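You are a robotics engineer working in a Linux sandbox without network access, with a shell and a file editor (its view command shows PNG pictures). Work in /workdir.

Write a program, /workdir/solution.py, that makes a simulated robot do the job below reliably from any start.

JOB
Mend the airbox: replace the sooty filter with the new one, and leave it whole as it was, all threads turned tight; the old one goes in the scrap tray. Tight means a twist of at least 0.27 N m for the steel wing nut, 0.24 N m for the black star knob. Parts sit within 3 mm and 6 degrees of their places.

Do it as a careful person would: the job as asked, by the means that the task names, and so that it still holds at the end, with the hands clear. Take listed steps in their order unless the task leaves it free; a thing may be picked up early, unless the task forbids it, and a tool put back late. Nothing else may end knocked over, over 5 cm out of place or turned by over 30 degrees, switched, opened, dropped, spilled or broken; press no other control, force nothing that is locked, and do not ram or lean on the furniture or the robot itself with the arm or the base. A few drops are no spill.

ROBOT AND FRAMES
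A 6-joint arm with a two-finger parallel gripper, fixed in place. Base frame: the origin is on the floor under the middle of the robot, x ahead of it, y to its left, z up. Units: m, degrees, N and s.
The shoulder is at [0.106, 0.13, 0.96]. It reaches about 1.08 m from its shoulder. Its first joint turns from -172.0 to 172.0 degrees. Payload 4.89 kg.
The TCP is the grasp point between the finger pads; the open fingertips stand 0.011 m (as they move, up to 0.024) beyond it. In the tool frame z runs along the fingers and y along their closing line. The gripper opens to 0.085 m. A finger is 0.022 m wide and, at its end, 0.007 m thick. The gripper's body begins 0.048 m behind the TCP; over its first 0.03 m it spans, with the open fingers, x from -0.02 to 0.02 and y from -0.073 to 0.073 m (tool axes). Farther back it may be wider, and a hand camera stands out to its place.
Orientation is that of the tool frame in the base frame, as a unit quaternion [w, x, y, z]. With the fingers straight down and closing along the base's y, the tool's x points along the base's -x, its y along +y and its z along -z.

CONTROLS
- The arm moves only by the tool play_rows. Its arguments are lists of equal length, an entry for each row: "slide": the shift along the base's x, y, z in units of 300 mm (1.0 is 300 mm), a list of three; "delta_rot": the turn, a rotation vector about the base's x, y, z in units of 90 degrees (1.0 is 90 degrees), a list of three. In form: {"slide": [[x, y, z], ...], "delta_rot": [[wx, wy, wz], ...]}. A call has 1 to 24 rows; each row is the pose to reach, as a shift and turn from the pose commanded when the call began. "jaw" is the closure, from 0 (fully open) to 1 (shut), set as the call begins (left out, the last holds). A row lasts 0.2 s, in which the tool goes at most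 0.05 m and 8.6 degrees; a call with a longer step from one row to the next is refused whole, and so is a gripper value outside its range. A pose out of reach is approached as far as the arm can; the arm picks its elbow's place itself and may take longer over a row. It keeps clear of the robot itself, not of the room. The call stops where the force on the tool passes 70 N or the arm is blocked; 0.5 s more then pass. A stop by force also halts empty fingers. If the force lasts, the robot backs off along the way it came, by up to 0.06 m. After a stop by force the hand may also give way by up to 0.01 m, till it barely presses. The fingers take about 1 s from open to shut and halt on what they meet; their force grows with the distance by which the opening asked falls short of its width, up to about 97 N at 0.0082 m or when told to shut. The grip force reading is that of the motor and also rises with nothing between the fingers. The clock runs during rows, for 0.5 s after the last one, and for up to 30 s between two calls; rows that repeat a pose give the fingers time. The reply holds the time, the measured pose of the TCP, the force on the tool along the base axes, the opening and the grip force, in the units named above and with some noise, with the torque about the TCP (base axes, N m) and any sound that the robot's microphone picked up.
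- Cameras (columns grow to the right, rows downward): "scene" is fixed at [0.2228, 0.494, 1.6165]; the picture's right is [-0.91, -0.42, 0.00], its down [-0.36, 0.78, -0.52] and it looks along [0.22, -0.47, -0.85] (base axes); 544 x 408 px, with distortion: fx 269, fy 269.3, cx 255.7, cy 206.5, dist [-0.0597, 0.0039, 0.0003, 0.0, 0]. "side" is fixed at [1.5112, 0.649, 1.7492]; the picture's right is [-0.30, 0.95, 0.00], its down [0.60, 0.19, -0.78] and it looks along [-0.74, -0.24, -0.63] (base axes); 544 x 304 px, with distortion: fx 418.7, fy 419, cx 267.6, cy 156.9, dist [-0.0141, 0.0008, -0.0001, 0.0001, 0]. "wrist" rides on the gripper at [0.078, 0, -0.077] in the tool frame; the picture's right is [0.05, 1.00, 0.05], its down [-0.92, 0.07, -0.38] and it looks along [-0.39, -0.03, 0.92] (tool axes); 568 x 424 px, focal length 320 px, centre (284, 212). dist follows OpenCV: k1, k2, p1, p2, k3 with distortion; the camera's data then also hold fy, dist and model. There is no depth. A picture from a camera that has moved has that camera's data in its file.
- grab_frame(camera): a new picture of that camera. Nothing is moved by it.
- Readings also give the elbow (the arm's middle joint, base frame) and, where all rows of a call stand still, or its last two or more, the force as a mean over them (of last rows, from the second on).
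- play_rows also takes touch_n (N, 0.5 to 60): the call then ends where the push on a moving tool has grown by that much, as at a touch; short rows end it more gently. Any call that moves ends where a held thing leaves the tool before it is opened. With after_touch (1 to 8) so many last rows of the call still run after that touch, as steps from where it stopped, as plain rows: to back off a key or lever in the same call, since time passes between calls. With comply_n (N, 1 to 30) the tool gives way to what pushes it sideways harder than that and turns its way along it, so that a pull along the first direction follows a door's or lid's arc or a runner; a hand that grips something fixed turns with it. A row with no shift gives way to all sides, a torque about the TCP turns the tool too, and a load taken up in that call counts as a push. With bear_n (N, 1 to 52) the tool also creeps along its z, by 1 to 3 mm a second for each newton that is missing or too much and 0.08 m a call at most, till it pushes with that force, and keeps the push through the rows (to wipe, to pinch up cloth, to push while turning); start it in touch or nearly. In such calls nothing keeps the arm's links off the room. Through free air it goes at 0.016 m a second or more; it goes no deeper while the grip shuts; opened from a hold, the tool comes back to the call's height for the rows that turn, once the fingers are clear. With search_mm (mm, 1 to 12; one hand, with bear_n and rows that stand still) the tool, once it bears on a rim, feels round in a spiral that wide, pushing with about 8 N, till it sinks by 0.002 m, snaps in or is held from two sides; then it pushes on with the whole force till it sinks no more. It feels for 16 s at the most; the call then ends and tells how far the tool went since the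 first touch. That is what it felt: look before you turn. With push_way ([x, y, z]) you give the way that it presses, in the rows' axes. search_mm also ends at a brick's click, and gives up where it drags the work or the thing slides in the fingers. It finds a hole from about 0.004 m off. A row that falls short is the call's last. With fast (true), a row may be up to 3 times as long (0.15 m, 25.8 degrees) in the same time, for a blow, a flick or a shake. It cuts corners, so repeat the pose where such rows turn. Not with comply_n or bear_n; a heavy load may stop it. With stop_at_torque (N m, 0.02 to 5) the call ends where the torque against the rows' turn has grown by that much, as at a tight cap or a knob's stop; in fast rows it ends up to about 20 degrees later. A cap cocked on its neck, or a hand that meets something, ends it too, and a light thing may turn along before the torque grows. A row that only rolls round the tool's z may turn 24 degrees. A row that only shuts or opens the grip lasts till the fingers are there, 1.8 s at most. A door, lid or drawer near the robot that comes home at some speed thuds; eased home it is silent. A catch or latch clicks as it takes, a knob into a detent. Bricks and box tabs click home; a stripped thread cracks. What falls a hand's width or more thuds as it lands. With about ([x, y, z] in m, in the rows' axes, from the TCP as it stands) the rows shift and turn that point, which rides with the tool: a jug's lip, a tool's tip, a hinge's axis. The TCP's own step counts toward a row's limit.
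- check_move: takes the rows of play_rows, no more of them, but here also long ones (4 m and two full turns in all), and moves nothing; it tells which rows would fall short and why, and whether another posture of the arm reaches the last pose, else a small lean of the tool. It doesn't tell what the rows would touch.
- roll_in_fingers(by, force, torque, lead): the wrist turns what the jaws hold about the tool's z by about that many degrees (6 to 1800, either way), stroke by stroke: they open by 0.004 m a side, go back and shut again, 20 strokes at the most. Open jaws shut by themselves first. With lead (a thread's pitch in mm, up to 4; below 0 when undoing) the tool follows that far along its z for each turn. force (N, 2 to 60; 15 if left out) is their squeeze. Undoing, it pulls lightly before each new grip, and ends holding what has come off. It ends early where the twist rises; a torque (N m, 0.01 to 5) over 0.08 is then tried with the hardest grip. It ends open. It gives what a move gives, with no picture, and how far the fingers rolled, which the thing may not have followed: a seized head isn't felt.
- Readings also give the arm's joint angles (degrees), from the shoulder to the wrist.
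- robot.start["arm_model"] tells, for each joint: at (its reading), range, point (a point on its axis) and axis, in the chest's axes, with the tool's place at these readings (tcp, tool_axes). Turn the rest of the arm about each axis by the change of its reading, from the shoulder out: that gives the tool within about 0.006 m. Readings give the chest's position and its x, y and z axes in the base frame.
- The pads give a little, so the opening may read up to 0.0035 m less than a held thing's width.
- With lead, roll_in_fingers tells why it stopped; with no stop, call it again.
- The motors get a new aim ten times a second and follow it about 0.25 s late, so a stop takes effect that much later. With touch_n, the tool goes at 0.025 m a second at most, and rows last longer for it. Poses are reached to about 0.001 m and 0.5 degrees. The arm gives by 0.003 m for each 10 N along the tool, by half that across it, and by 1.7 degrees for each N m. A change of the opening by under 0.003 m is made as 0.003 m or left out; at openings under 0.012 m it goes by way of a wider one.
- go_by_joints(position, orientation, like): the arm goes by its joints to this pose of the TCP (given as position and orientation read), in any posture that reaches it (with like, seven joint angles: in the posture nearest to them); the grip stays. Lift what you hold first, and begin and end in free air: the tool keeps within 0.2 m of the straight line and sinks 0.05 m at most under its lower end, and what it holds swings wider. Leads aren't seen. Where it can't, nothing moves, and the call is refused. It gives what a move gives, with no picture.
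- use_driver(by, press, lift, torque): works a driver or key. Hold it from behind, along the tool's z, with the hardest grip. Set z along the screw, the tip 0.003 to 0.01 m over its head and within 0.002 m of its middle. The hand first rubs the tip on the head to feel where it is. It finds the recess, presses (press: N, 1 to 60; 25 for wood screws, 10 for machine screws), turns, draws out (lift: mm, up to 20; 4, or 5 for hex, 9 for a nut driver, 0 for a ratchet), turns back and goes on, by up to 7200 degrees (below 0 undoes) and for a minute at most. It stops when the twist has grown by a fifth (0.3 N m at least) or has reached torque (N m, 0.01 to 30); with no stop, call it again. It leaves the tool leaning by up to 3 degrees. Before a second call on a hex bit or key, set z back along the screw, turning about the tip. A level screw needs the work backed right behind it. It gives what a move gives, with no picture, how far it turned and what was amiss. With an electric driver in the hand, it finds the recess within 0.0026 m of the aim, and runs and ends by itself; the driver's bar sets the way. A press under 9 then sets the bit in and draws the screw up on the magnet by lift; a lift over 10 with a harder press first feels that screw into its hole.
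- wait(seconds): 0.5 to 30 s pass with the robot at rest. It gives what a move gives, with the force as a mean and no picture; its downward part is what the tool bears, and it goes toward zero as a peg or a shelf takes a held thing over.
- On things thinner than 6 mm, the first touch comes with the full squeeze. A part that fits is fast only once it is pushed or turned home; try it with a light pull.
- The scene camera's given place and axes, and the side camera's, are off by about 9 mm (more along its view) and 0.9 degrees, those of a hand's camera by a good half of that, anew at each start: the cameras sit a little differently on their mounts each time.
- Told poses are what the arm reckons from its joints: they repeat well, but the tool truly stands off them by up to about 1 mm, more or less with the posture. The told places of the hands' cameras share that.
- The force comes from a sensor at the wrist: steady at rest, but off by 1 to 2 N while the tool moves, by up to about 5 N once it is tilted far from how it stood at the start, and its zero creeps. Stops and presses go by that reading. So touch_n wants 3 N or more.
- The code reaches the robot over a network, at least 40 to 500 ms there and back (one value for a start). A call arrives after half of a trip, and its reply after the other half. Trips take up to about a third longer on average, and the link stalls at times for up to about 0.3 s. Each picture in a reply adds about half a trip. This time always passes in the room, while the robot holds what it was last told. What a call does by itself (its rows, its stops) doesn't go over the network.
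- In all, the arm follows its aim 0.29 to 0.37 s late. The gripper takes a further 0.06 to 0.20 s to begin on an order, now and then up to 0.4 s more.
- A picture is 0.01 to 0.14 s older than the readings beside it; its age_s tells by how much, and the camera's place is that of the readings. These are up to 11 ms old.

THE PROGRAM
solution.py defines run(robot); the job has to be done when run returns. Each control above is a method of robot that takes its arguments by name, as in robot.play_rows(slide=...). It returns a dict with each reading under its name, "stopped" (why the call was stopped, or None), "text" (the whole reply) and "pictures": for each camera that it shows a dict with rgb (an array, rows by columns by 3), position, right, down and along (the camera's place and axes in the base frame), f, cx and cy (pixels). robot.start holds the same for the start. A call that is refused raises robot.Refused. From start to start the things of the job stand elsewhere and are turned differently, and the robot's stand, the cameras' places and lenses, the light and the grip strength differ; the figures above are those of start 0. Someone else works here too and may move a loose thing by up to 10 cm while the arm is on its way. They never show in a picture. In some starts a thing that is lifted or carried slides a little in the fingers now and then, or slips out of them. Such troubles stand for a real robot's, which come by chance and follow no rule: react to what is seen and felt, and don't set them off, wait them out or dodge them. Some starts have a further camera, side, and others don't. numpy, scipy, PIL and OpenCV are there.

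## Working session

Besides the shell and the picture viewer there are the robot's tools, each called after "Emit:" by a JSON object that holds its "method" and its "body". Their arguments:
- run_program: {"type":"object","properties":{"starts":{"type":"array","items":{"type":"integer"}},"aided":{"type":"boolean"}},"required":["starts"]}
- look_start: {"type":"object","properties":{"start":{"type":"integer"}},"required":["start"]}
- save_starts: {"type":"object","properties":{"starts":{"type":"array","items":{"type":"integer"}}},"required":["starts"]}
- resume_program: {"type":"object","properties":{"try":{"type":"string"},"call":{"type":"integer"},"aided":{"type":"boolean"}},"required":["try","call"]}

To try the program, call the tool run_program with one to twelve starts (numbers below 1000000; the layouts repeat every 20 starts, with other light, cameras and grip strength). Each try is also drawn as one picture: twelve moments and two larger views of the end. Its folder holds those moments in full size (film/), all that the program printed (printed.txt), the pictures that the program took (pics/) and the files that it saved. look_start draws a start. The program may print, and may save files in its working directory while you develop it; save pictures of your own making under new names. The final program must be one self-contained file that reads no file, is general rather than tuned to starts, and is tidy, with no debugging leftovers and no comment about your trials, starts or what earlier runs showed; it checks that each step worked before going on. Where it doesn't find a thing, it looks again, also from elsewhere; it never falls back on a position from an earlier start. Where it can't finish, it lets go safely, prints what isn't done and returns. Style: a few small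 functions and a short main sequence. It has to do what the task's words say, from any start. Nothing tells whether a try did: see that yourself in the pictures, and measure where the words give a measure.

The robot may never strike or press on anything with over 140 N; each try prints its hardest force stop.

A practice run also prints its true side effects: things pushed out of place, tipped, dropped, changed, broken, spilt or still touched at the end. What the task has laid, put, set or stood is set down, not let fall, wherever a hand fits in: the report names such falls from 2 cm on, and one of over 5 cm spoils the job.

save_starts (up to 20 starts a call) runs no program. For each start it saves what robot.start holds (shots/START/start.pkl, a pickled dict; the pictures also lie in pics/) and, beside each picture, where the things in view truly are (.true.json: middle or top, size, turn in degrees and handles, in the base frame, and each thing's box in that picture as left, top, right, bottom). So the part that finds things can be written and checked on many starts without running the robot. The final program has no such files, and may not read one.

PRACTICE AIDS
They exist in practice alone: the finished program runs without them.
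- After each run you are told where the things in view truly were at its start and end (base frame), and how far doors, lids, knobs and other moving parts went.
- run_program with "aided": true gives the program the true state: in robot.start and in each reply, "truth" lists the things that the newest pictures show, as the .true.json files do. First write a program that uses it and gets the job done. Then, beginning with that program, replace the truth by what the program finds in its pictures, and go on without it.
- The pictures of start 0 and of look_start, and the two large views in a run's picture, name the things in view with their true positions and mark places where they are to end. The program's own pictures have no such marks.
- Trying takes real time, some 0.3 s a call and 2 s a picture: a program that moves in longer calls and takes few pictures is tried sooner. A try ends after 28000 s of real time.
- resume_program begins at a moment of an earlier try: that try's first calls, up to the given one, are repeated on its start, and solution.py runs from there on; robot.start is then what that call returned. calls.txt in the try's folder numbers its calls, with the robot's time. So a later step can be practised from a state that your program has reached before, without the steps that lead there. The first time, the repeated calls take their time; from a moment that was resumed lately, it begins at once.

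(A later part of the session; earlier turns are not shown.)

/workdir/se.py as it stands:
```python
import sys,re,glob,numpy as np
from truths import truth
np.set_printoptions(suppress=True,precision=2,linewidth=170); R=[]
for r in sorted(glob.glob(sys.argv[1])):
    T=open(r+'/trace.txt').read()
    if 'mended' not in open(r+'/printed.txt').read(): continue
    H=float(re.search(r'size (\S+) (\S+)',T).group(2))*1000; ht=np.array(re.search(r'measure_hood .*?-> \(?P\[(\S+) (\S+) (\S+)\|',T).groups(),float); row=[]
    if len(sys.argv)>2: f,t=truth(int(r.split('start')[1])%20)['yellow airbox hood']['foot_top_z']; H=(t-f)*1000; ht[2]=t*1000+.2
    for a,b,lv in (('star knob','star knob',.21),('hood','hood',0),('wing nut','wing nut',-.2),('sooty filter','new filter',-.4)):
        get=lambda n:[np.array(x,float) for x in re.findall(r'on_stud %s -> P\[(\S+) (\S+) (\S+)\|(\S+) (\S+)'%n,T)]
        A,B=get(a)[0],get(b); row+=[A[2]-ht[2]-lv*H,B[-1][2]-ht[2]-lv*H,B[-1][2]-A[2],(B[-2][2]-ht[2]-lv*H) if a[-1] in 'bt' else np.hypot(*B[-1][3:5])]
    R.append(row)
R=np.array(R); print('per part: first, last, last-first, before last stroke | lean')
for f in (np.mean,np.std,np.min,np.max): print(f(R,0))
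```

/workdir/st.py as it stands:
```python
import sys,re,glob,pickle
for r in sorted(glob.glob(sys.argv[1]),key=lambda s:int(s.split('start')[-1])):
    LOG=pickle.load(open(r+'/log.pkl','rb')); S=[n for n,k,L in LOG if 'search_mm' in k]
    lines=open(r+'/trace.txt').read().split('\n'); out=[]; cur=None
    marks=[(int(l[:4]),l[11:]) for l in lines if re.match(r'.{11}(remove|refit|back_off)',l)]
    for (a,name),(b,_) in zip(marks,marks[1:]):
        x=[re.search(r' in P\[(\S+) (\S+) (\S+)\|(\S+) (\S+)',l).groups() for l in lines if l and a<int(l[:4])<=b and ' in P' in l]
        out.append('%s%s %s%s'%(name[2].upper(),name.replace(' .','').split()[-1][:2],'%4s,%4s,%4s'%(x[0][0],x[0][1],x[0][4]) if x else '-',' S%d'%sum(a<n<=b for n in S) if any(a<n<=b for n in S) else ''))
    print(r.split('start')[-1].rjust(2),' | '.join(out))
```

```bash
cd /workdir && cat p0_head.py p1_view.py p2_parts.py
```

```text
"""Change the airbox filter: knob, hood, wing nut and old filter come off, then all is built up again.

Parts are found by fitting their outlines to wrist pictures; contacts and twists are felt at the wrist.
"""
import math
from contextlib import suppress
from dataclasses import dataclass, replace
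from itertools import product

import cv2
import numpy as np
from scipy import ndimage
from scipy.optimize import least_squares
from scipy.spatial.transform import Rotation

UP = np.array([0.0, 0.0, 1.0])


class Trouble(Exception):
    """A step that cannot be finished."""


class Mishap(Trouble):
    """Something has gone wrong in a step that can be begun again."""


def heading(degrees):
    angle = np.radians(degrees)
    return np.stack([np.cos(angle), np.sin(angle), 0 * angle], axis=-1)


def bearing(vector):
    return np.degrees(np.arctan2(vector[..., 1], vector[..., 0]))


def turn(vector):
    return Rotation.from_rotvec(np.array(vector, float), degrees=True)


def at_height(point, z):
    return np.array([point[0], point[1], z])


def apart(a, b):
    """Level distance between points."""
    return np.linalg.norm((np.asarray(a) - b)[..., :2], axis=-1)


def nearest(angle, period, to):
    """The angle, shifted by whole periods to lie nearest to another."""
    return (angle - to + period / 2) % period - period / 2 + to


# ---------------------------------------------------------------- pictures

class View:
    """A picture with its camera; `mount` corrects the camera's told place and axes."""

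    def __init__(self, picture, mount=np.zeros(6)):
        self.picture = picture
        self.focal, self.centre = picture["f"], np.array([picture["cx"], picture["cy"]])
        self.remount(mount)
        self.rgb = cv2.GaussianBlur(np.float32(picture["rgb"]), (0, 0), 0.7)
        self.du = cv2.Scharr(self.rgb, -1, 1, 0) / 32
        self.dv = cv2.Scharr(self.rgb, -1, 0, 1) / 32
        uu, uv, vv = (cv2.GaussianBlur((a * b).sum(2), (0, 0), 0.8)
                      for a, b in ((self.du, self.du), (self.du, self.dv), (self.dv, self.dv)))
        strength = uu + vv + 4 * np.median(uu + vv) + 6
        self.grain = np.dstack([(uu - vv) / strength, 2 * uv / strength])

    def remount(self, mount):
        axes = np.array([self.picture[key] for key in ("right", "down", "along")])
        self.eye = np.array(self.picture["position"]) + mount[:3] @ axes
        self.axes = Rotation.from_rotvec(mount[3:]).as_matrix() @ axes

    def pixels(self, points):
        seen = (points - self.eye) @ self.axes.T
        return seen[..., :2] / np.maximum(seen[..., 2:], 1e-3) * self.focal + self.centre

    def ray(self, pixels):
        flat = (np.asarray(pixels) - self.centre) / self.focal
        return flat @ self.axes[:2] + self.axes[2]

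    def on_level(self, pixels, z):
        ray = self.ray(pixels)
        return self.eye + ray * (z - self.eye[2]) / ray[..., 2:]

    def tinted(self, tint):
        """Mask of the strongly coloured pixels in a range of hues, with the colour cast taken out."""
        pale = self.rgb[self.rgb.min(2) >= 0.55 * self.rgb.max(2)].mean(0)
        hue, colour, light = cv2.split(cv2.cvtColor(self.rgb * (pale.mean() / pale), cv2.COLOR_RGB2HSV))
        first, last, least = tint
        return np.uint8(((hue - first) % 360 < last - first) & (colour > least) & (light > 35))

    def patches(self, tint):
        """Convex hulls of the patches of one tint, the largest first."""
        mask = cv2.morphologyEx(self.tinted(tint), cv2.MORPH_OPEN, np.ones((2, 2)))
        contours = cv2.findContours(mask, cv2.RETR_EXTERNAL, cv2.CHAIN_APPROX_SIMPLE)[0]
        hulls = [cv2.convexHull(contour)[:, 0] for contour in contours if cv2.contourArea(contour) > 40]
        return sorted(hulls, key=cv2.contourArea, reverse=True)


def sample(image, pixels, method=cv2.INTER_LINEAR):
    """Values of an image at a table of pixel positions; zero outside it."""
    return cv2.remap(image, np.float32(pixels), None, method)


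@dataclass
class Pose:
    """The middle of a part's top, its lean about x and y, its turn, and the kit's width and height."""
    values: np.ndarray

    top = property(lambda self: self.values[:3])
    lean = property(lambda self: math.hypot(*self.values[3:5]))
    yaw = property(lambda self: self.values[5])
    size = property(lambda self: self.values[6:])
    rotation = property(lambda self: turn([*self.values[3:5], 0]) * turn(self.yaw * UP))

    def moved(self, top, rotation=None):
        """The same part with its top elsewhere and, if given, in another attitude."""
        rotation = self.rotation if rotation is None else rotation
        lean = Rotation.align_vectors([rotation.apply(UP)], [UP])[0]
        yaw = (lean.inv() * rotation).as_rotvec(degrees=True)[2]
        return Pose(np.r_[top, lean.as_rotvec(degrees=True)[:2], yaw, self.size])

    def upright(self, top=None, yaw=None):
        return self.moved(self.top if top is None else top, turn((self.yaw if yaw is None else yaw) * UP))


def placed(outline, pose):
    """An outline's points and tangents in the base frame."""
    scaled = outline[:, :2] * pose.size[[0, 0, 1]] @ pose.rotation.as_matrix().T
    return scaled[:, 0] + pose.top, scaled[:, 1]


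def facing(view, outline, pose):
    """The stretch of an outline that faces the camera, with its points and its normals in the picture."""
    points, tangents = placed(outline, pose)
    shown = np.sum(pose.rotation.apply(outline[:, 2]) * (view.eye - points), axis=1) > 0
    along = (view.pixels(points + 0.01 * tangents) - view.pixels(points))[shown]
    normals = along[:, ::-1] * [1, -1] / (np.linalg.norm(along, axis=1, keepdims=True) + 1e-12)
    return outline[shown], points[shown], normals


def agreement(views, outline, pose, shifts=np.zeros((1, 3))):
    """How well the pictures' edges run along the outline, from about 0 to 1, for each shift of the part."""
    scores = []
    for view in views:
        _, points, normals = facing(view, outline, pose)
        grain = np.c_[normals[:, 0] ** 2 - normals[:, 1] ** 2, 2 * normals.prod(1)] / len(points)
        scores.append(np.concatenate([
            np.einsum("spk,pk->s", sample(view.grain, view.pixels(points + some[:, None])), grain)
            for some in np.array_split(shifts, 1 + len(shifts) // 4000)]))
    return np.mean(scores, axis=0)


def search(views, outline, poses, shifts):
    """Of several poses, each tried at all shifts, the one that agrees best with the pictures."""
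    shifts = shifts.reshape(-1, 3)
    scores = np.array([agreement(views, outline, pose, shifts) for pose in poses])
    which, shift = np.unravel_index(scores.argmax(), scores.shape)
    return poses[which].moved(poses[which].top + shifts[shift])


def edges_near(view, outline, pose, span):
    """For each facing point of the outline, the clearest edge within `span` pixels across it."""
    outline, points, normals = facing(view, outline, pose)
    steps = np.arange(-span, span + 0.1, 0.2)
    across = view.pixels(points)[:, None] + steps[:, None] * normals[:, None]
    slope = np.linalg.norm(sample(view.du, across, cv2.INTER_CUBIC) * normals[:, None, :1]
                           + sample(view.dv, across, cv2.INTER_CUBIC) * normals[:, None, 1:], axis=2)
    peaks = slope * (slope >= ndimage.maximum_filter1d(slope, 5, mode="constant", cval=1e9))
    best = np.argmax(peaks * np.exp(-1.5 * (steps / span) ** 2), axis=1)
    rows = np.arange(len(best))
    return outline, across[rows, best], normals * np.minimum(peaks[rows, best] / 8, 1)[:, None]


def fit(views, outline, pose, doubt):
    """Refine a pose on the pictures' edges; `doubt` tells how far each of its values may be off."""
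    doubt, guess = np.array(doubt, float), pose.values
    change = np.zeros(len(guess))
    for span in (4, 3, 2, 2):
        found = [edges_near(view, outline, pose, span) for view in views]

        def misfit(trial):
            tried = Pose(guess + doubt * trial)
            return np.concatenate([trial * 0.5] + [
                np.sum((view.pixels(placed(shown, tried)[0]) - edges) * normals, axis=1)
                for view, (shown, edges, normals) in zip(views, found)])

        change = least_squares(misfit, change, loss="cauchy", f_scale=span / 4, max_nfev=12).x
        pose = Pose(guess + doubt * change)
    return pose


def grid(reach, step, axes=np.eye(3)[:2]):
    """Shifts on a square grid in the plane of two axes."""
    line = np.arange(-reach, reach + step / 2, step)
    return np.stack(np.meshgrid(line, line), axis=-1) @ axes


def curve(points, faces=UP):
    """Outline samples (point, tangent, side from which it shows) between consecutive points."""
    points = np.asarray(points, float)
    faces = np.broadcast_to(faces, points.shape)
    return np.stack([(points[1:] + points[:-1]) / 2, np.diff(points, axis=0), faces[1:] + faces[:-1]], axis=1)


def circle(radius, depth, count, rise=None):
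    """A level circle below a part's top; with `rise`, only its side towards the camera shows."""
    out = heading(np.linspace(0, 360, count + 1))
    return curve(radius * out - depth * UP, UP if rise is None else out + rise * UP)


# ---------------------------------------------------------------- the parts

def lobes(depth, rise=None):
    """The five lobes of the star knob."""
    arcs = [(heading(angle), heading(angle + np.linspace(-80, 80, 9))) for angle in range(0, 360, 72)]
    return [curve(0.148 * middle + 0.0657 * out - depth * UP, UP if rise is None else out + rise * UP)
            for middle, out in arcs]


def wings():
    """The two wings of the nut: their ridges, and the edges of the face that shows."""
    ridge = np.linspace([0.0186, 0.11, 0], [0.0186, 0.2, 0], 6)
    edge = np.r_[np.linspace([0.017, 0.215, -0.02], [0.017, 0.215, -0.07], 3),
                 np.linspace([0.017, 0.212, -0.095], [0.017, 0.11, -0.158], 6)]
    flips = list(product((-1, 1), (-1, 1), [1]))
    return [curve(ridge * flip) for flip in flips] + [curve(edge * flip, [flip[0], 0, -0.3]) for flip in flips]


@dataclass(eq=False)
class Part:
    """A part's shape, in shares of the hood's width (across) and of the hood's height (up and down)."""
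    name: str
    outline: np.ndarray
    width: float  # between the fingers
    height: float
    depth: float  # of the fingertips below its top
    level: float  # of its top above the hood's top, when fitted
    entered: float  # above its seat, at most, once the stud is in its hole
    likeness: float  # the agreement that tells it from other things on the bench
    period: int = 0  # degrees of turn after which a threaded part looks the same
    tight: float = 0  # N m

    def turns(self, pose):
        return [pose.upright(yaw=pose.yaw + angle) for angle in range(0, self.period or 1, 9)]


KNOB = Part("star knob", np.concatenate([circle(0.0596, 0, 24), circle(0.0414, 0, 12), *lobes(0), *lobes(0.136, -0.1)]),
            width=0.377, height=0.21, depth=0.18, level=0.21, entered=0.113, likeness=0.62, period=72, tight=0.24)
HOOD_SIDE = np.concatenate([circle(0.285, 0.024, 32, 0), circle(0.2957, 0.281, 32, 0), circle(0.4455, 0.329, 48, 0),
                            circle(0.499, 0.99, 64, -0.1)])
HOOD = Part("hood", np.concatenate([circle(0.26, 0, 32), circle(0.043, 0, 12), HOOD_SIDE]),
            width=0.588, height=1, depth=0.23, level=0, entered=0.02, likeness=0.68)
NUT = Part("wing nut", np.concatenate([circle(0.085, 0.086, 20), circle(0.053, 0.086, 16), circle(0.0946, 0.2, 20, 0),
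                                       *wings()]),
           width=0.442, height=0.2, depth=0.17, level=-0.2, entered=0.25, likeness=0.62, period=180, tight=0.27)
NEW = Part("new filter", np.concatenate([circle(0.36, 0.011, 48), circle(0.055, 0, 16), circle(0.352, 0.605, 48, -0.1)]),
           width=0.715, height=0.605, depth=0.22, level=-0.4, entered=0.08, likeness=0.72)
OLD = replace(NEW, name="sooty filter", likeness=0.6)
AIRBOX = np.concatenate([KNOB.outline[:36], HOOD_SIDE - [KNOB.height * UP, 0 * UP, 0 * UP]])
STUD_LEVEL, BENCH_LEVEL, HUB_WIDTH, VENTS = 0.14, -1.73, 0.195, 24
USUAL_SIZE = 0.08  # m; the first guess at the hood's width and height
YELLOW, GREEN = (31, 68, 0.42), (90, 175, 0.2)  # first hue, last hue, least saturation
```

```bash
cd /workdir && cat p3_hand.py p4_find.py
```

```text
# ---------------------------------------------------------------- the hand

SHOULDER = np.array([0.06, 0.0, 0.96])
PALM = 0.046  # free room behind the TCP
# Balls (x, y, z, radius) that cover the camera, the knuckles and the fingers of the upright hand.
HAND_SHAPE = np.array([[-0.085, 0, 0.075, 0.035], [0, -0.05, 0.06, 0.025], [0, 0.05, 0.06, 0.025],
                       [0, -0.035, -0.008, 0.014], [0, 0.035, -0.008, 0.014]])


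def attitude(yaw, lean=0):
    """The hand's turn from pointing straight down; with a lean, the fingers point away from its camera."""
    return turn(yaw * UP) * turn([0, -lean, 0])


def fingertips(opening):
    """How far the fingertips stand beyond the TCP."""
    return 0.024 - 0.013 * ((opening - 0.012) / 0.073) ** 2


def leeway(points):
    """How far points lie outside the zone in which the arm would meet its own stand."""
    return apart(points, 0) - np.interp(bearing(points), [35, 45], [0.33, 0.41])


def in_reach(place, yaw, lean):
    back = attitude(yaw, lean).apply(UP)
    wrist = place + 0.242 * back - SHOULDER
    out = math.sqrt(max(0, wrist[:2] @ wrist[:2] - 0.134 ** 2))
    stretch = math.hypot(out - 0.1 * back[2], wrist[2] + 0.1 * back @ heading(bearing(wrist)))
    return stretch < 0.8 and leeway(wrist + SHOULDER) > 0


class Hand:
    """Moves of the gripper. Those that may end early return whether they went the whole way."""

    def __init__(self, robot):
        self.robot, self.reading, self.mount = robot, robot.start, np.zeros(6)

    place = property(lambda self: np.array(self.reading["position"]))
    rotation = property(lambda self: Rotation.from_quat(np.roll(self.reading["orientation"], -1)) * turn([0, 180, 0]))
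    middle = property(lambda self: self.reading["joint angles"][0], doc="The yaw in the middle of the wrist's range.")
    yaw = property(lambda self: nearest(bearing(self.rotation.apply([1, 0, 0])), 360, self.middle))
    lift = property(lambda self: self.reading.get("mean force", self.reading["force"])[2])
    twist = property(lambda self: self.reading["moment"][2])

    def look(self):
        return View(self.robot.grab_frame(camera="wrist")["pictures"]["wrist"], self.mount)

    def move(self, shift=0 * UP, spin=0 * UP, step=0.04, angle=8, rest=1, **options):
        """Shift and turn evenly, in rows of at most `step` and `angle`, then rest for some rows."""
        count = max(1, math.ceil(np.linalg.norm(shift) / step), math.ceil(np.linalg.norm(spin) / angle))
        shares, done = np.minimum(np.arange(1, count + rest + 1) / count, 1), 0
        for rows in np.array_split(shares, math.ceil(len(shares) / 24)):
            self.reading = self.robot.play_rows(slide=np.outer(rows - done, shift / 0.3).tolist(),
                                                delta_rot=np.outer(rows - done, spin / 90).tolist(), **options)
            if self.reading["stopped"] or "out of reach" in self.reading["text"]:
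                return False
            done = rows[-1]
        return True

    def roll(self, yaw, angle=22, **options):
        upright = self.rotation.apply(UP)[2] > math.cos(math.radians(1))
        return self.move(spin=(yaw - self.yaw) * UP, angle=angle if upright else min(angle, 8), **options)

    def go(self, place, yaw, lean=0, **options):
        if abs(yaw - self.yaw) > 120:
            self.roll(yaw)
        spin = (attitude(yaw, lean) * self.rotation.inv()).as_rotvec(degrees=True)
        return self.move(place - self.place, spin, **options)

    def feel_down(self, most, step=0.002):
        """Sink until something is touched; tells whether anything was."""
        return not self.move(-most * UP, step=step, touch_n=5)

    def grip(self, opening):
        self.move(rest=0, jaw=float(np.clip(1 - opening / 0.085, 0, 1)))


# ---------------------------------------------------------------- finding the airbox

def bench_bearings(robot):
    """Directions within reach in which the fixed camera shows something like the tray or the hood."""
    view = View(robot.grab_frame(camera="scene")["pictures"]["scene"])
    ahead = bearing(np.array(robot.start["position"]))
    for tint, size in ((GREEN, 2 * USUAL_SIZE), (YELLOW, 1.25 * USUAL_SIZE)):
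        for hull in view.patches(tint)[:4]:
            middle, radius = cv2.minEnclosingCircle(hull)
            place = view.eye + view.ray(middle) * size * view.focal / (2 * radius)
            if np.linalg.norm(place - SHOULDER) < 1.4 and abs(bearing(place) - ahead) < 75:
                yield bearing(place)


def spot_airbox(view):
    """The pose of the knob on the closed airbox, were that of the usual width, or None."""
    for hull in view.patches(YELLOW)[:8]:
        ray = view.ray(cv2.minAreaRect(hull)[0])
        ray *= USUAL_SIZE * view.focal * math.sqrt(0.85 * np.linalg.norm(ray) / cv2.contourArea(hull))
        guesses = [Pose(np.r_[view.eye + far * ray + 0.7 * height * UP, 0, 0, 0, USUAL_SIZE, height])
                   for far, height in product(np.geomspace(0.72, 1.4, 13), USUAL_SIZE * np.linspace(0.8, 1.3, 6))]
        pose = fit([view], AIRBOX, search([view], AIRBOX, guesses, grid(0.024, 0.001)), [0.01] * 3 + [0] * 4 + [0.005])
        if agreement([view], AIRBOX, pose) > 0.66:
            return pose
    return None


def sight_airbox(hand):
    """Two pictures of the airbox, from afar and from above, each with the pose that it suggests."""
    height = hand.place[2] + 0.05
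    for distance in (0.42, 0.5, 0.36):
        for yaw in bench_bearings(hand.robot):
            hand.go(at_height(distance * heading(yaw), height), yaw)
            afar = hand.look()
            if first := spot_airbox(afar):
                hand.go(first.top + 0.16 * UP, yaw)
                above = hand.look()
                if second := spot_airbox(above):
                    return [(afar, first), (above, second)]
    raise Trouble("the airbox is nowhere to be seen")


def adjust_camera(hand, marks, top, felt=None):
    """Correct the camera's mount so that all its marks of the knob's top meet in one point, and return that."""
    def misfit(values):
        for view, _ in marks:
            view.remount(values[:6])
        return np.concatenate([values[:3] * 40, values[3:6] * 20, [0 if felt is None else (values[8] - felt) * 2000]] + [
            (view.pixels(values[6:]) - mark) * 0.15 / np.linalg.norm(view.eye - top) for view, mark in marks])

    values = least_squares(misfit, np.r_[hand.mount, top], x_scale=0.001).x
    if np.abs(misfit(values)).max() > 4:
        raise Trouble("the pictures of the knob do not agree")
    hand.mount = values[:6]
    return values[6:]


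def mark_knob(hand, knob, height, yaw):
    """A picture from over the knob, with the pixel of the middle of its top."""
    for higher in (0, 0.015, 0.03):
        hand.go(knob.top + (height + higher) * UP, hand.middle + yaw)
        view = hand.look()
        seen = search([view], KNOB.outline, KNOB.turns(knob), grid(0.03, 0.0006))
        seen = fit([view], KNOB.outline, seen, [0.005, 0.005, 0.005, 0, 0, 5, 0, 0])
        if agreement([view], KNOB.outline, seen) > 0.5:
            return view, view.pixels(seen.top)
    raise Trouble("the knob is not to be seen from close by")


def feel_top(hand, top, yaw, doubt):
    """The height at which the shut fingers touch a top that is known to within `doubt`."""
    hand.grip(0)
    hand.go(top + (fingertips(0) + doubt) * UP, yaw)
    touched = hand.feel_down(2 * doubt, step=0.0015)
    felt = hand.place[2] - fingertips(0)
    hand.move(doubt * UP)
    hand.grip(0.085)
    if not touched:
        raise Trouble("nothing is felt where the pictures show a top")
    return felt


def locate_knob(hand):
    """The pose of the knob on the closed airbox, with the pictures from all round that gave it."""
    sights = sight_airbox(hand)
    marks = [(view, view.pixels(pose.top)) for view, pose in sights]
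    view, rough = sights[-1]
    top = adjust_camera(hand, marks, rough.top)
    knob = Pose(np.r_[top, 0, 0, 0, rough.size * (view.eye - top)[2] / (view.eye - rough.top)[2]])
    for yaw in (0, 120, -120):
        marks.append(mark_knob(hand, knob, 0.05, yaw))
        knob = knob.moved(adjust_camera(hand, marks, knob.top))
    felt = feel_top(hand, knob.top, hand.middle, 0.025)
    knob = knob.moved(adjust_camera(hand, marks, knob.top, felt))
    marks += [mark_knob(hand, knob, 0.012, yaw) for yaw in (-90, 90)]
    return knob.moved(adjust_camera(hand, marks, knob.top, felt)), [view for view, _ in marks[1:]]


def by_vents(view, hood):
    """The hood's pose, turned to the nearest match with the vent slots that face the camera."""
    angles = bearing(view.eye - hood.top) - hood.yaw + np.arange(-30, 30, 0.5)
    band = hood.top + hood.rotation.apply((0.495 * heading(angles) - 0.83 * UP) * hood.size[[0, 0, 1]])
    light = np.ma.masked_equal(sample(view.rgb, view.pixels(band)[None], cv2.INTER_NEAREST)[0].sum(1), 0)
    phase = bearing((light.mean() - light).filled(0) @ heading(VENTS * angles))
    return hood.moved(hood.top, hood.rotation * turn(phase / VENTS * UP))


def measure_hood(views, knob, bench):
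    """The hood's pose and size; its height goes with that of the knob over the bench."""
    height = (knob.top[2] - bench) / (KNOB.level - BENCH_LEVEL)
    guesses = [Pose(np.r_[knob.top - KNOB.height * height * UP, 0, 0, 0, width, height])
               for width in knob.size[0] * np.linspace(0.9, 1.1, 21)]
    hood = search(views, HOOD_SIDE, guesses, np.outer([0, -0.001, -0.002], UP))
    return by_vents(views[-1], fit(views, HOOD_SIDE, hood, [0, 0, 0.002, 0, 0, 0, 0.004, 0.002]))


def engine_bearing(views, foot):
    """The direction from the stud to the engine, which hides the paler bench on that side."""
    ring = np.multiply.outer(np.linspace(0.055, 0.105, 12), heading(np.arange(0, 360, 3)))
    light = np.ma.masked_equal([sample(view.rgb, view.pixels(foot + ring)).min(2) for view in views], 0)
    light = np.ma.median(light, axis=0)
    return bearing(ring[light < np.ma.median(light)].mean(0))
```

```bash
cd /workdir && cat p5_job.py; cat mk.sh; cat chk.sh
```

```text
# ---------------------------------------------------------------- the work

TRIES = 4
STROKES = 30
WIND_UP, FOLLOW_THROUGH = 145, 110  # degrees from the middle of the wrist's range to a stroke's start and end


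class Job:
    """What is known of the workplace, and the moves that change it."""

    def __init__(self, hand):
        self.hand = hand
        self.held = self.in_hand = self.tray = self.overview = None
        self.poses, self.as_found = {}, {}

    def survey(self):
        """Measure the airbox, touch the bench, and find the new filter."""
        knob, views = locate_knob(self.hand)
        self.axis, self.summit, (self.wide, self.tall) = knob.top, knob.top[2], knob.size
        self.bench = self.summit - (KNOB.level - BENCH_LEVEL) * self.tall
        self.rear = nearest(engine_bearing(views, at_height(self.axis, self.bench)), 360, self.hand.middle)
        self.yaws = self.hand.middle + np.array([-130, 130])
        spot = self.free_spot(KNOB)
        self.travel(spot + 0.08 * UP, self.way_down(KNOB, spot)[0])
        self.bench = feel_top(self.hand, spot, self.hand.yaw, 0.045)
        hood = measure_hood(views, knob, self.bench)
        self.wide, self.tall = hood.size
        self.stud_top = hood.top[2] + STUD_LEVEL * self.tall
        self.poses = {part: hood.moved(hood.top + part.level * self.tall * UP) for part in (KNOB, HOOD, NUT, OLD)}
        self.seats = {**self.poses, NEW: self.poses[OLD]}
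        self.find(NEW)

    # ------------------------------------------------------------ getting about

    def clear_of(self, level):
        """The TCP's height at which the hand and its load pass well over a level."""
        hang = self.held.height * self.tall - self.in_hand.top[2] if self.held else 0
        return level + 0.025 + max(hang, 0.025)

    def travel(self, place, yaw, lean=0):
        """Go up, across and down, feeling the way once among the things on the bench."""
        hand, high, low = self.hand, self.clear_of(self.summit), self.clear_of(self.bench + self.tall) - 0.015
        stops = [place]
        if apart(place, hand.place) > 0.02 or abs(yaw - hand.yaw) > 20:
            if hand.place[2] < high - 0.003:
                hand.move((high - hand.place[2]) * UP)
            stops = [at_height(place, z) for z in (high, low) if z > place[2]] + stops
        for stop in stops:
            arrived = hand.go(stop, yaw, lean, **(dict(step=0.004, touch_n=8) if stop[2] < low else {}))
            self.check_grip()
            if not arrived:
                raise Mishap("the hand does not get where it has to")

    def elbow_room(self, part, place, yaw, lean):
        """The least gap between the hand and the things round it, taken as upright cylinders."""
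        things = [(pose.top, other.outline[:, 0, :2].max() * self.wide)
                  for other, pose in self.poses.items() if other is not part]
        things += [(self.axis + 0.075 * heading(self.rear + angle) - 0.02 * UP, 0.04) for angle in (-50, 0, 50)]
        things += [(self.axis, self.wide / 2)]
        things += [] if self.tray is None or part is OLD else [(self.tray + 0.03 * UP, 0.075)]
        balls = place + attitude(yaw, lean).apply(HAND_SHAPE[:, :3])
        return min((np.maximum(apart(balls, top) - radius, balls[:, 2] - top[2]) - HAND_SHAPE[:, 3]).min()
                   for top, radius in things)

    def best_way(self, part, top, yaws, upright=0):
        """The yaw and lean in which the hand reaches a part on the bench with the most room."""
        ways = [(yaw, lean) for yaw, lean in product(yaws, upright + np.arange(0, 40, 5))
                if self.yaws[0] <= yaw <= self.yaws[1] and in_reach(top, yaw, lean)
                and in_reach(at_height(top, self.summit + 0.035 + part.height * self.tall), yaw, lean)]
        if not ways:
            raise Trouble(f"the place of the {part.name} is out of reach")
        return max(ways, key=lambda way: min(self.elbow_room(part, top, *way), 0.02)
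                   - 2e-5 * abs(way[0] - self.rear) - 4e-4 * way[1])

    # ------------------------------------------------------------ looking

    def look_over(self, point, height):
        yaw = bearing(point)
        places = [at_height(out * heading(yaw), self.summit + height) for out in np.arange(0.3, 1, 0.01)]
        self.travel(min((place for place in places if in_reach(place, yaw, 0)),
                        key=lambda place: apart(place, point - 0.04 * heading(yaw))), yaw)
        if not self.held:
            self.hand.grip(0.085)
        return self.hand.look()

    def look_around(self, first=None):
        """Pictures of the bench from one place after another."""
        points = [self.axis + 0.16 * heading(self.rear + angle) for angle in (230, 180, 130, 270, 90)]
        for point in points if first is None else [first, *points]:
            yield self.look_over(point, 0.1)

    def on_bench(self, part, view, middles, reach):
        """The part's pose if the picture shows it standing within reach of one of these points."""
        known = self.poses.get(part, self.seats[part])
        step = 1.3 * (view.eye[2] - self.bench - part.height * self.tall) / view.focal
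        found = []
        for middle in middles:
            guess = known.upright(at_height(middle, self.bench + part.height * self.tall))
            if np.all(np.abs(view.pixels(guess.top) - view.centre) < view.centre + 20):
                pose = search([view], part.outline, part.turns(guess), grid(reach, step))
                pose = fit([view], part.outline, pose, [0.003, 0.003, 0.002, 0, 0, 5 * bool(part.period), 0, 0])
                if all(np.linalg.norm(pose.top - taken.top) > 0.025
                       for other, taken in self.poses.items() if other is not part):
                    found.append((agreement([view], part.outline, pose), pose))
        score, pose = max(found, key=lambda each: each[0], default=(0, None))
        if score < part.likeness:
            return None
        self.poses[part] = pose
        return pose

    def find(self, part):
        """Search the bench for a part, beginning where it was last."""
        for view in self.look_around(self.poses[part].top if part in self.poses else None):
            if self.on_bench(part, view, self.hand.place + grid(0.24, 0.08).reshape(-1, 3), 0.04):
                return
        raise Trouble(f"the {part.name} is nowhere to be seen")

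    def on_stud(self, part):
        """The pose of a part on the stud, seen from the side where the hand is or else a quarter turn away."""
        hand, seat = self.hand, self.seats[part]
        lifts = np.outer(np.arange(-0.006, self.stud_top + part.height * self.tall - seat.top[2], 0.0004), UP)
        if part.period:
            guesses, doubt = part.turns(seat), [0, 0, 0.002, 0, 0, 5, 0, 0]
        else:
            guesses = [seat.moved(seat.top, turn(tip) * seat.rotation) for tip in grid(3, 3).reshape(-1, 3)]
            doubt = [0.001, 0.001, 0.002, 3, 3, 0, 0, 0]
        for again in (False, True):
            if again:
                hand.roll(hand.yaw - math.copysign(90, hand.yaw - hand.middle))
            views = [hand.look()]
            pose = fit(views, part.outline, search(views, part.outline, guesses, lifts), doubt)
            end_on = part is NUT and abs(nearest(pose.yaw - hand.yaw, 180, 0)) > 45
            if agreement(views, part.outline, pose) > 0.55 * part.likeness and (again or not end_on):
                self.poses[part] = pose
                return pose
        raise Mishap(f"the {part.name} is not on the stud")

    def free_spot(self, part):
        """A bare place on the bench, near the airbox and well away from things and edges."""
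        if not self.held:
            beside = self.axis - 0.1 * heading(bearing(self.axis)) - 0.07 * heading(self.rear)
            self.overview = self.look_over(beside, 0.2)
        view, cells = self.overview, at_height(self.axis, self.bench) + grid(0.32, 0.002)
        distance, behind = apart(cells, self.axis), (cells - self.axis) @ heading(self.rear)
        shade = np.log(cv2.GaussianBlur(sample(view.rgb, view.pixels(cells)), (0, 0), 0.8) + 8)
        shade -= np.median(shade[(np.abs(distance - 0.13) < 0.04) & (behind < 0)].mean(1))
        tone = shade - shade.mean(2, keepdims=True)
        tone -= np.median(tone[(np.abs(distance - 0.13) < 0.04) & (behind < 0)], axis=0)
        bare = ((np.linalg.norm(tone, axis=2) < 0.065) & (shade.mean(2) > -0.8) & (distance > 0.07) & (distance < 0.31)
                & (behind < 0.12) & (cv2.morphologyEx(shade, cv2.MORPH_GRADIENT, np.ones((3, 3))).max(2) < 0.2))
        for pose in self.poses.values():
            bare &= apart(cells, pose.top) > 0.05
        room = cv2.distanceTransform(np.uint8(bare), cv2.DIST_L2, 5) * 0.002 * (leeway(cells) > 0.025)
        aside = np.abs(behind - (0.05 if part is HOOD else -0.04))  # the hood can roll, so it gets the bench's middle
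        worth = np.minimum(room, 0.07) - 0.08 * distance - 0.04 * apart(cells, SHOULDER) - 0.12 * aside
        best = np.unravel_index(worth.argmax(), worth.shape)
        if room[best] < part.outline[:, 0, :2].max() * self.wide + 0.005:
            raise Trouble(f"there is no room on the bench for the {part.name}")
        return cells[best]

    def tray_spot(self, _):
        """The middle of the scrap tray's floor, once two looks agree on it."""
        around = self.look_around()
        for _ in range(5):
            view = next(around) if self.tray is None else self.look_over(self.tray, 0.12)
            before, self.tray = self.tray, None
            for hull in view.patches(GREEN)[:1]:
                middle, sides, _ = cv2.minAreaRect(np.float32(view.on_level(hull, self.bench + 0.024)[:, :2]))
                if 0.06 < max(sides) < 0.25:
                    self.tray = at_height(middle, self.bench + 0.004)
                    if before is not None and apart(before, self.tray) < 0.008 and min(sides) > OLD.width * self.wide:
                        return self.tray
        raise Trouble("the scrap tray is nowhere to be seen")

    # ------------------------------------------------------------ holding

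    def grip_place(self, part, top):
        """Where the TCP has to be to grip a part, leaving room for the stud under the palm."""
        above = fingertips(part.width * self.wide) - part.depth * self.tall
        return top + max(above, (STUD_LEVEL - part.level) * self.tall - PALM) * UP

    def check_grip(self):
        part, hand = self.held, self.hand
        if part:
            self.poses[part] = self.in_hand.moved(hand.place + hand.rotation.apply(self.in_hand.top),
                                                  hand.rotation * self.in_hand.rotation)
            if hand.reading["finger_force"] < 4 or hand.reading["opening"] < part.width * self.wide - 0.0035:
                self.release(part)
                raise Mishap(f"the {part.name} is not in the fingers")

    def hold(self, part, pose):
        """Note that a part in this pose goes with the hand from now on."""
        back = self.hand.rotation.inv()
        self.held, self.in_hand = part, pose.moved(back.apply(pose.top - self.hand.place), back * pose.rotation)
        self.check_grip()

    def see_held(self):
        """Measure anew how the held part sits in the fingers."""
        self.check_grip()
        part, views, (ahead, across, back) = self.held, [self.hand.look()], self.hand.rotation.as_matrix().T
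        pose = self.poses[part]
        guesses = [pose.moved(pose.top, turn(angle * across) * pose.rotation) for angle in range(-15, 16, 5)]
        pose = search(views, part.outline, guesses, grid(0.012, 0.0005, np.array([ahead / 2, back])))
        pose = fit(views, part.outline, pose, [0.002, 0.002, 0.002, 3, 3, 3 * bool(part.period), 0, 0])
        if agreement(views, part.outline, pose) > 0.4:
            self.hold(part, by_vents(views[0], pose) if part is HOOD else pose)
        return self.poses[part]

    def upright_lean(self):
        """The hand's lean in which the held part stands upright."""
        lean = self.in_hand.values[4] if self.held else 0
        return lean if abs(lean) > 1.5 else 0

    def carry(self, top, yaw, lean):
        self.travel(top - attitude(yaw, lean).apply(self.in_hand.top), yaw, lean)

    def release(self, part):
        self.held = None
        self.hand.grip(part.width * self.wide + 0.013)

    def grasp(self, part, yaw, lean=0):
        pose = self.poses[part]
        self.hand.grip(part.width * self.wide + 0.016)
        if not self.hand.go(self.grip_place(part, pose.top), yaw, lean, step=0.004, touch_n=6):
            if np.linalg.norm(self.hand.place - self.grip_place(part, pose.top)) > 0.005:
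                raise Mishap(f"the fingers do not get round the {part.name}")
            self.hand.move(0.002 * UP)
        self.hand.grip(0 if part.period else part.width * self.wide - 0.005)
        self.hold(part, pose)

    def pick_up(self, part):
        """Grip a part on the bench as soon as a look from just above shows it under the fingers."""
        for _ in range(2 * TRIES):
            pose = self.poses[part]
            step = {KNOB: 36, NUT: 180}.get(part, 15)
            yaw, lean = self.best_way(part, pose.top, pose.yaw + np.arange(-720, 720, step))
            with suppress(Mishap):
                self.travel(pose.top + 0.045 * UP, yaw, lean)
                self.hand.grip(0.085)
                if seen := self.on_bench(part, self.hand.look(), [pose.top], 0.02):
                    if apart(seen.top, pose.top) < 0.003:
                        return self.grasp(part, nearest(seen.yaw, step, yaw), lean)
                    continue
            self.find(part)
            if part in (NEW, NUT):
                self.find(HOOD)  # it is tall, and may have been moved into the hand's way
        raise Trouble(f"the {part.name} cannot be picked up")

    def way_down(self, part, spot):
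        top = spot + part.height * self.tall * UP
        return self.best_way(part, top, self.rear + np.arange(-360, 360, 15), self.upright_lean())

    def set_down(self, part, spot):
        """Stand the held part on a spot and let go; it stays in the hand if the spot does not bear it."""
        yaw, lean = self.way_down(part, spot)
        rise = attitude(yaw, lean - self.upright_lean()).apply(part.height * self.tall * UP)
        self.carry(spot + rise + 0.045 * UP, yaw, lean)
        self.see_held()
        touched = self.hand.feel_down(0.03, step=0.004) or self.hand.feel_down(0.035)
        self.check_grip()
        lowest = min(self.poses[part].top[2] - part.height * self.tall,
                     self.hand.place[2] - fingertips(part.width * self.wide))
        if not touched or lowest > spot[2] + 0.012:
            return False
        self.release(part)
        self.hand.move(0.045 * UP)
        return True

    # ------------------------------------------------------------ threads

    def wind_up(self, part, way, flat=False):
        """Set the open fingers round a part on the stud for a stroke: on its tips, or on the wings' flat sides."""
        hand, pose, step = self.hand, self.poses[part], 36 if part is KNOB else 180
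        yaw = nearest(pose.yaw + 90 * flat, step, hand.middle - way * (WIND_UP - step / 2))
        hand.roll(yaw)
        hand.go(self.grip_place(part, pose.top) + 0.002 * flat * UP, yaw, rest=3)

    def unscrew(self, part):
        """Turn a part off its thread, until it follows a light pull."""
        hand = self.hand
        self.release(part)
        if part is NUT:
            self.wind_up(part, 1, flat=True)
            hand.grip(0)
            hand.roll(hand.yaw + 100, angle=8)
        for _ in range(STROKES):
            self.release(part)
            pose = self.on_stud(part)
            self.wind_up(part, 1)
            idle = hand.lift
            hand.grip(0)
            self.hold(part, pose)
            hand.roll(hand.middle + FOLLOW_THROUGH)
            hand.move(0.003 * UP, rest=4)
            if hand.lift > idle - 2.5 and hand.move(0.012 * UP, step=0.002, touch_n=6):
                return
        raise Trouble(f"the {part.name} does not come off its thread")

    def draw_tight(self, part, idle):
        """Turn on in small steps until the twist is well over the one asked; tells whether it got there."""
        self.hand.grip(0)
        twists = [0]
        for _ in range(24):
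            self.hand.move(spin=-2 * UP, angle=1, rest=0)
            twists = sorted([*twists, self.hand.twist - idle])
            if twists[-1] > 1.5 * part.tight and twists[-2] > 1.25 * part.tight:
                return True
        return False

    def screw_on(self, part):
        """Run a part down its thread, slowly for the last of the way, and draw it tight."""
        hand, free = self.hand, True
        for _ in range(STROKES):
            self.release(part)
            near = self.on_stud(part).top[2] < self.seats[part].top[2] + (0.032 if free else 0.06) * self.tall
            flat = near and part is NUT
            self.wind_up(part, -1, flat)
            idle = hand.twist
            hand.grip(HUB_WIDTH * self.wide + 0.002 if flat else part.width * self.wide - 0.006)
            hand.move(-0.001 * UP, rest=0)
            free = hand.roll(hand.middle - FOLLOW_THROUGH, 4 if near else 22, stop_at_torque=0.09 if near else 0.15)
            if near and not free and self.draw_tight(part, idle):
                return
        raise Mishap(f"the {part.name} does not draw tight")

    # ------------------------------------------------------------ the steps

    def over_stud(self, part):
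        """Look at a part on the stud from above, with the hand open."""
        self.travel(self.seats[part].top + 0.045 * UP, np.clip(self.rear, *self.yaws))
        self.hand.grip(0.085)
        return self.on_stud(part)

    def take(self, part, lean=0):
        """Get a part into the hand, from the stud or from the bench, and lift it clear."""
        last, fitted = self.poses[part].top, None
        if apart(last, self.axis) < 0.03:
            with suppress(Mishap):
                fitted = self.over_stud(part)
                self.as_found.setdefault(part.level, fitted)
        if fitted is None:
            if last[2] > self.bench + part.height * self.tall + 0.012:
                self.find(part)
            self.pick_up(part)
        elif part.period:
            self.unscrew(part)
        else:
            self.grasp(part, self.hand.yaw, lean)
        self.hand.move((self.clear_of(self.summit) - self.hand.place[2]) * UP, step=0.02)
        self.see_held()

    def fitting_yaw(self, part):
        """The hand's yaw for bringing the held part to the stud; the hood gets the turn that it had."""
        if part is HOOD:
            yaw = nearest(self.seats[HOOD].yaw - self.in_hand.yaw, 360, self.yaws.mean())
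            return np.clip(yaw, self.yaws[0] - 30, self.yaws[1] + 30)
        return self.yaws[1] if part.period else np.clip(self.rear, *self.yaws)

    def slip_on(self, part):
        """Lower the held part over the stud, as far as it goes without turning."""
        hand, seat = self.hand, self.seats[part]
        above = at_height(self.axis, self.stud_top + part.height * self.tall + 0.012)
        for _ in range(TRIES):
            self.carry(above, self.fitting_yaw(part), self.upright_lean())
            self.see_held()
            self.carry(above - 0.006 * UP, self.fitting_yaw(part), self.upright_lean())
            for searches in range(3):
                if searches:
                    hand.move(rest=3, bear_n=8, search_mm=4)
                    hand.move(0.003 * UP)
                    self.check_grip()
                hand.feel_down(self.poses[part].top[2] - seat.top[2] + 0.006, step=0.003)
                if self.see_held().top[2] < seat.top[2] + part.entered * self.tall:
                    return
            hand.move((above - self.poses[part].top) * UP, step=0.02)
        raise Trouble(f"the {part.name} does not go over the stud")

    def remove(self, part, find_spot):
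        """Take a part off the airbox and set it down on the spot that `find_spot` gives."""
        for _ in range(TRIES):
            spot = find_spot(part)
            with suppress(Mishap):
                if not self.held:
                    self.take(part, self.way_down(part, spot)[1])
                if self.set_down(part, spot):
                    self.hand.grip(0.085)
                    if self.on_bench(part, self.hand.look(), [spot], 0.025):
                        return
        raise Trouble(f"the {part.name} does not get to its spot")

    def scrap(self):
        """Stand the sooty filter in the tray, and see that the tray is round it."""
        for _ in range(TRIES):
            self.remove(OLD, self.tray_spot)
            if apart(self.tray_spot(OLD), self.poses[OLD].top) < 0.04:
                return
        raise Trouble("the sooty filter does not get into the tray")

    def refit(self, part):
        """Put a part on the airbox, tighten it if it has a thread, and see that it sits as the first did."""
        first = self.as_found[part.level]
        for _ in range(TRIES):
            with suppress(Mishap):
                if not self.held:
                    self.take(part)
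                self.slip_on(part)
                if part.period:
                    if abs(self.upright_lean()) < 4:
                        self.hand.roll(self.hand.middle - FOLLOW_THROUGH, stop_at_torque=0.15)
                    self.screw_on(part)
                self.release(part)
                self.hand.move(0.04 * UP)
                pose = self.over_stud(part)
                if pose.top[2] < first.top[2] + 0.002 and apart(pose.top, first.top) < 0.0025 and pose.lean < 3:
                    return
        raise Trouble(f"the {part.name} does not sit on its seat")

    def back_off(self):
        """Put down whatever is held and lift the open hand clear."""
        with suppress(Trouble):
            for _ in range(TRIES):
                if self.held:
                    self.set_down(self.held, self.free_spot(self.held))
        if self.held:
            self.hand.feel_down(self.hand.place[2] - self.bench, step=0.004)
        self.hand.grip(self.hand.reading["opening"] + 0.02)
        if self.poses:
            self.hand.move(max(0, self.summit + 0.12 - self.hand.place[2]) * UP)


def run(robot):
    job = Job(Hand(robot))
    steps = {
        "find the airbox and the new filter": job.survey,
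        "take off the star knob": lambda: job.remove(KNOB, job.free_spot),
        "take off the hood": lambda: job.remove(HOOD, job.free_spot),
        "take off the wing nut": lambda: job.remove(NUT, job.free_spot),
        "put the sooty filter in the scrap tray": job.scrap,
        "fit the new filter": lambda: job.refit(NEW),
        "fit and tighten the wing nut": lambda: job.refit(NUT),
        "fit the hood": lambda: job.refit(HOOD),
        "fit and tighten the star knob": lambda: job.refit(KNOB),
    }
    try:
        for name in list(steps):
            steps[name]()
            del steps[name]
        print("The airbox is mended.")
    except (Trouble, robot.Refused) as trouble:
        print(f"Stopped: {trouble}. Not done: {'; '.join(steps)}.")
    with suppress(Trouble, robot.Refused):
        job.back_off()
#!/bin/sh
# mk.sh dev | final
cd /workdir; cat p[0-9]_*.py > solution.py; [ "$1" = dev ] && cat devtrace.py >> solution.py; python3 -c "import solution"; wc -l solution.py
#!/bin/sh
cd /workdir; python3 st.py "runs/$1*" | grep -oE '^..|F[a-z]* [^|]*S[0-9]' | sed -E 's/ .*(S[0-9])/\1/' | tr '\n' ' '; echo; python3 se.py "runs/$1*" | tail -2; grep -E '!!|SOUND|REACH|  find ' runs/$1*/trace.txt | grep -v ' find new' | cut -c10-130 | sed 's,/trace.txt,,'
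```

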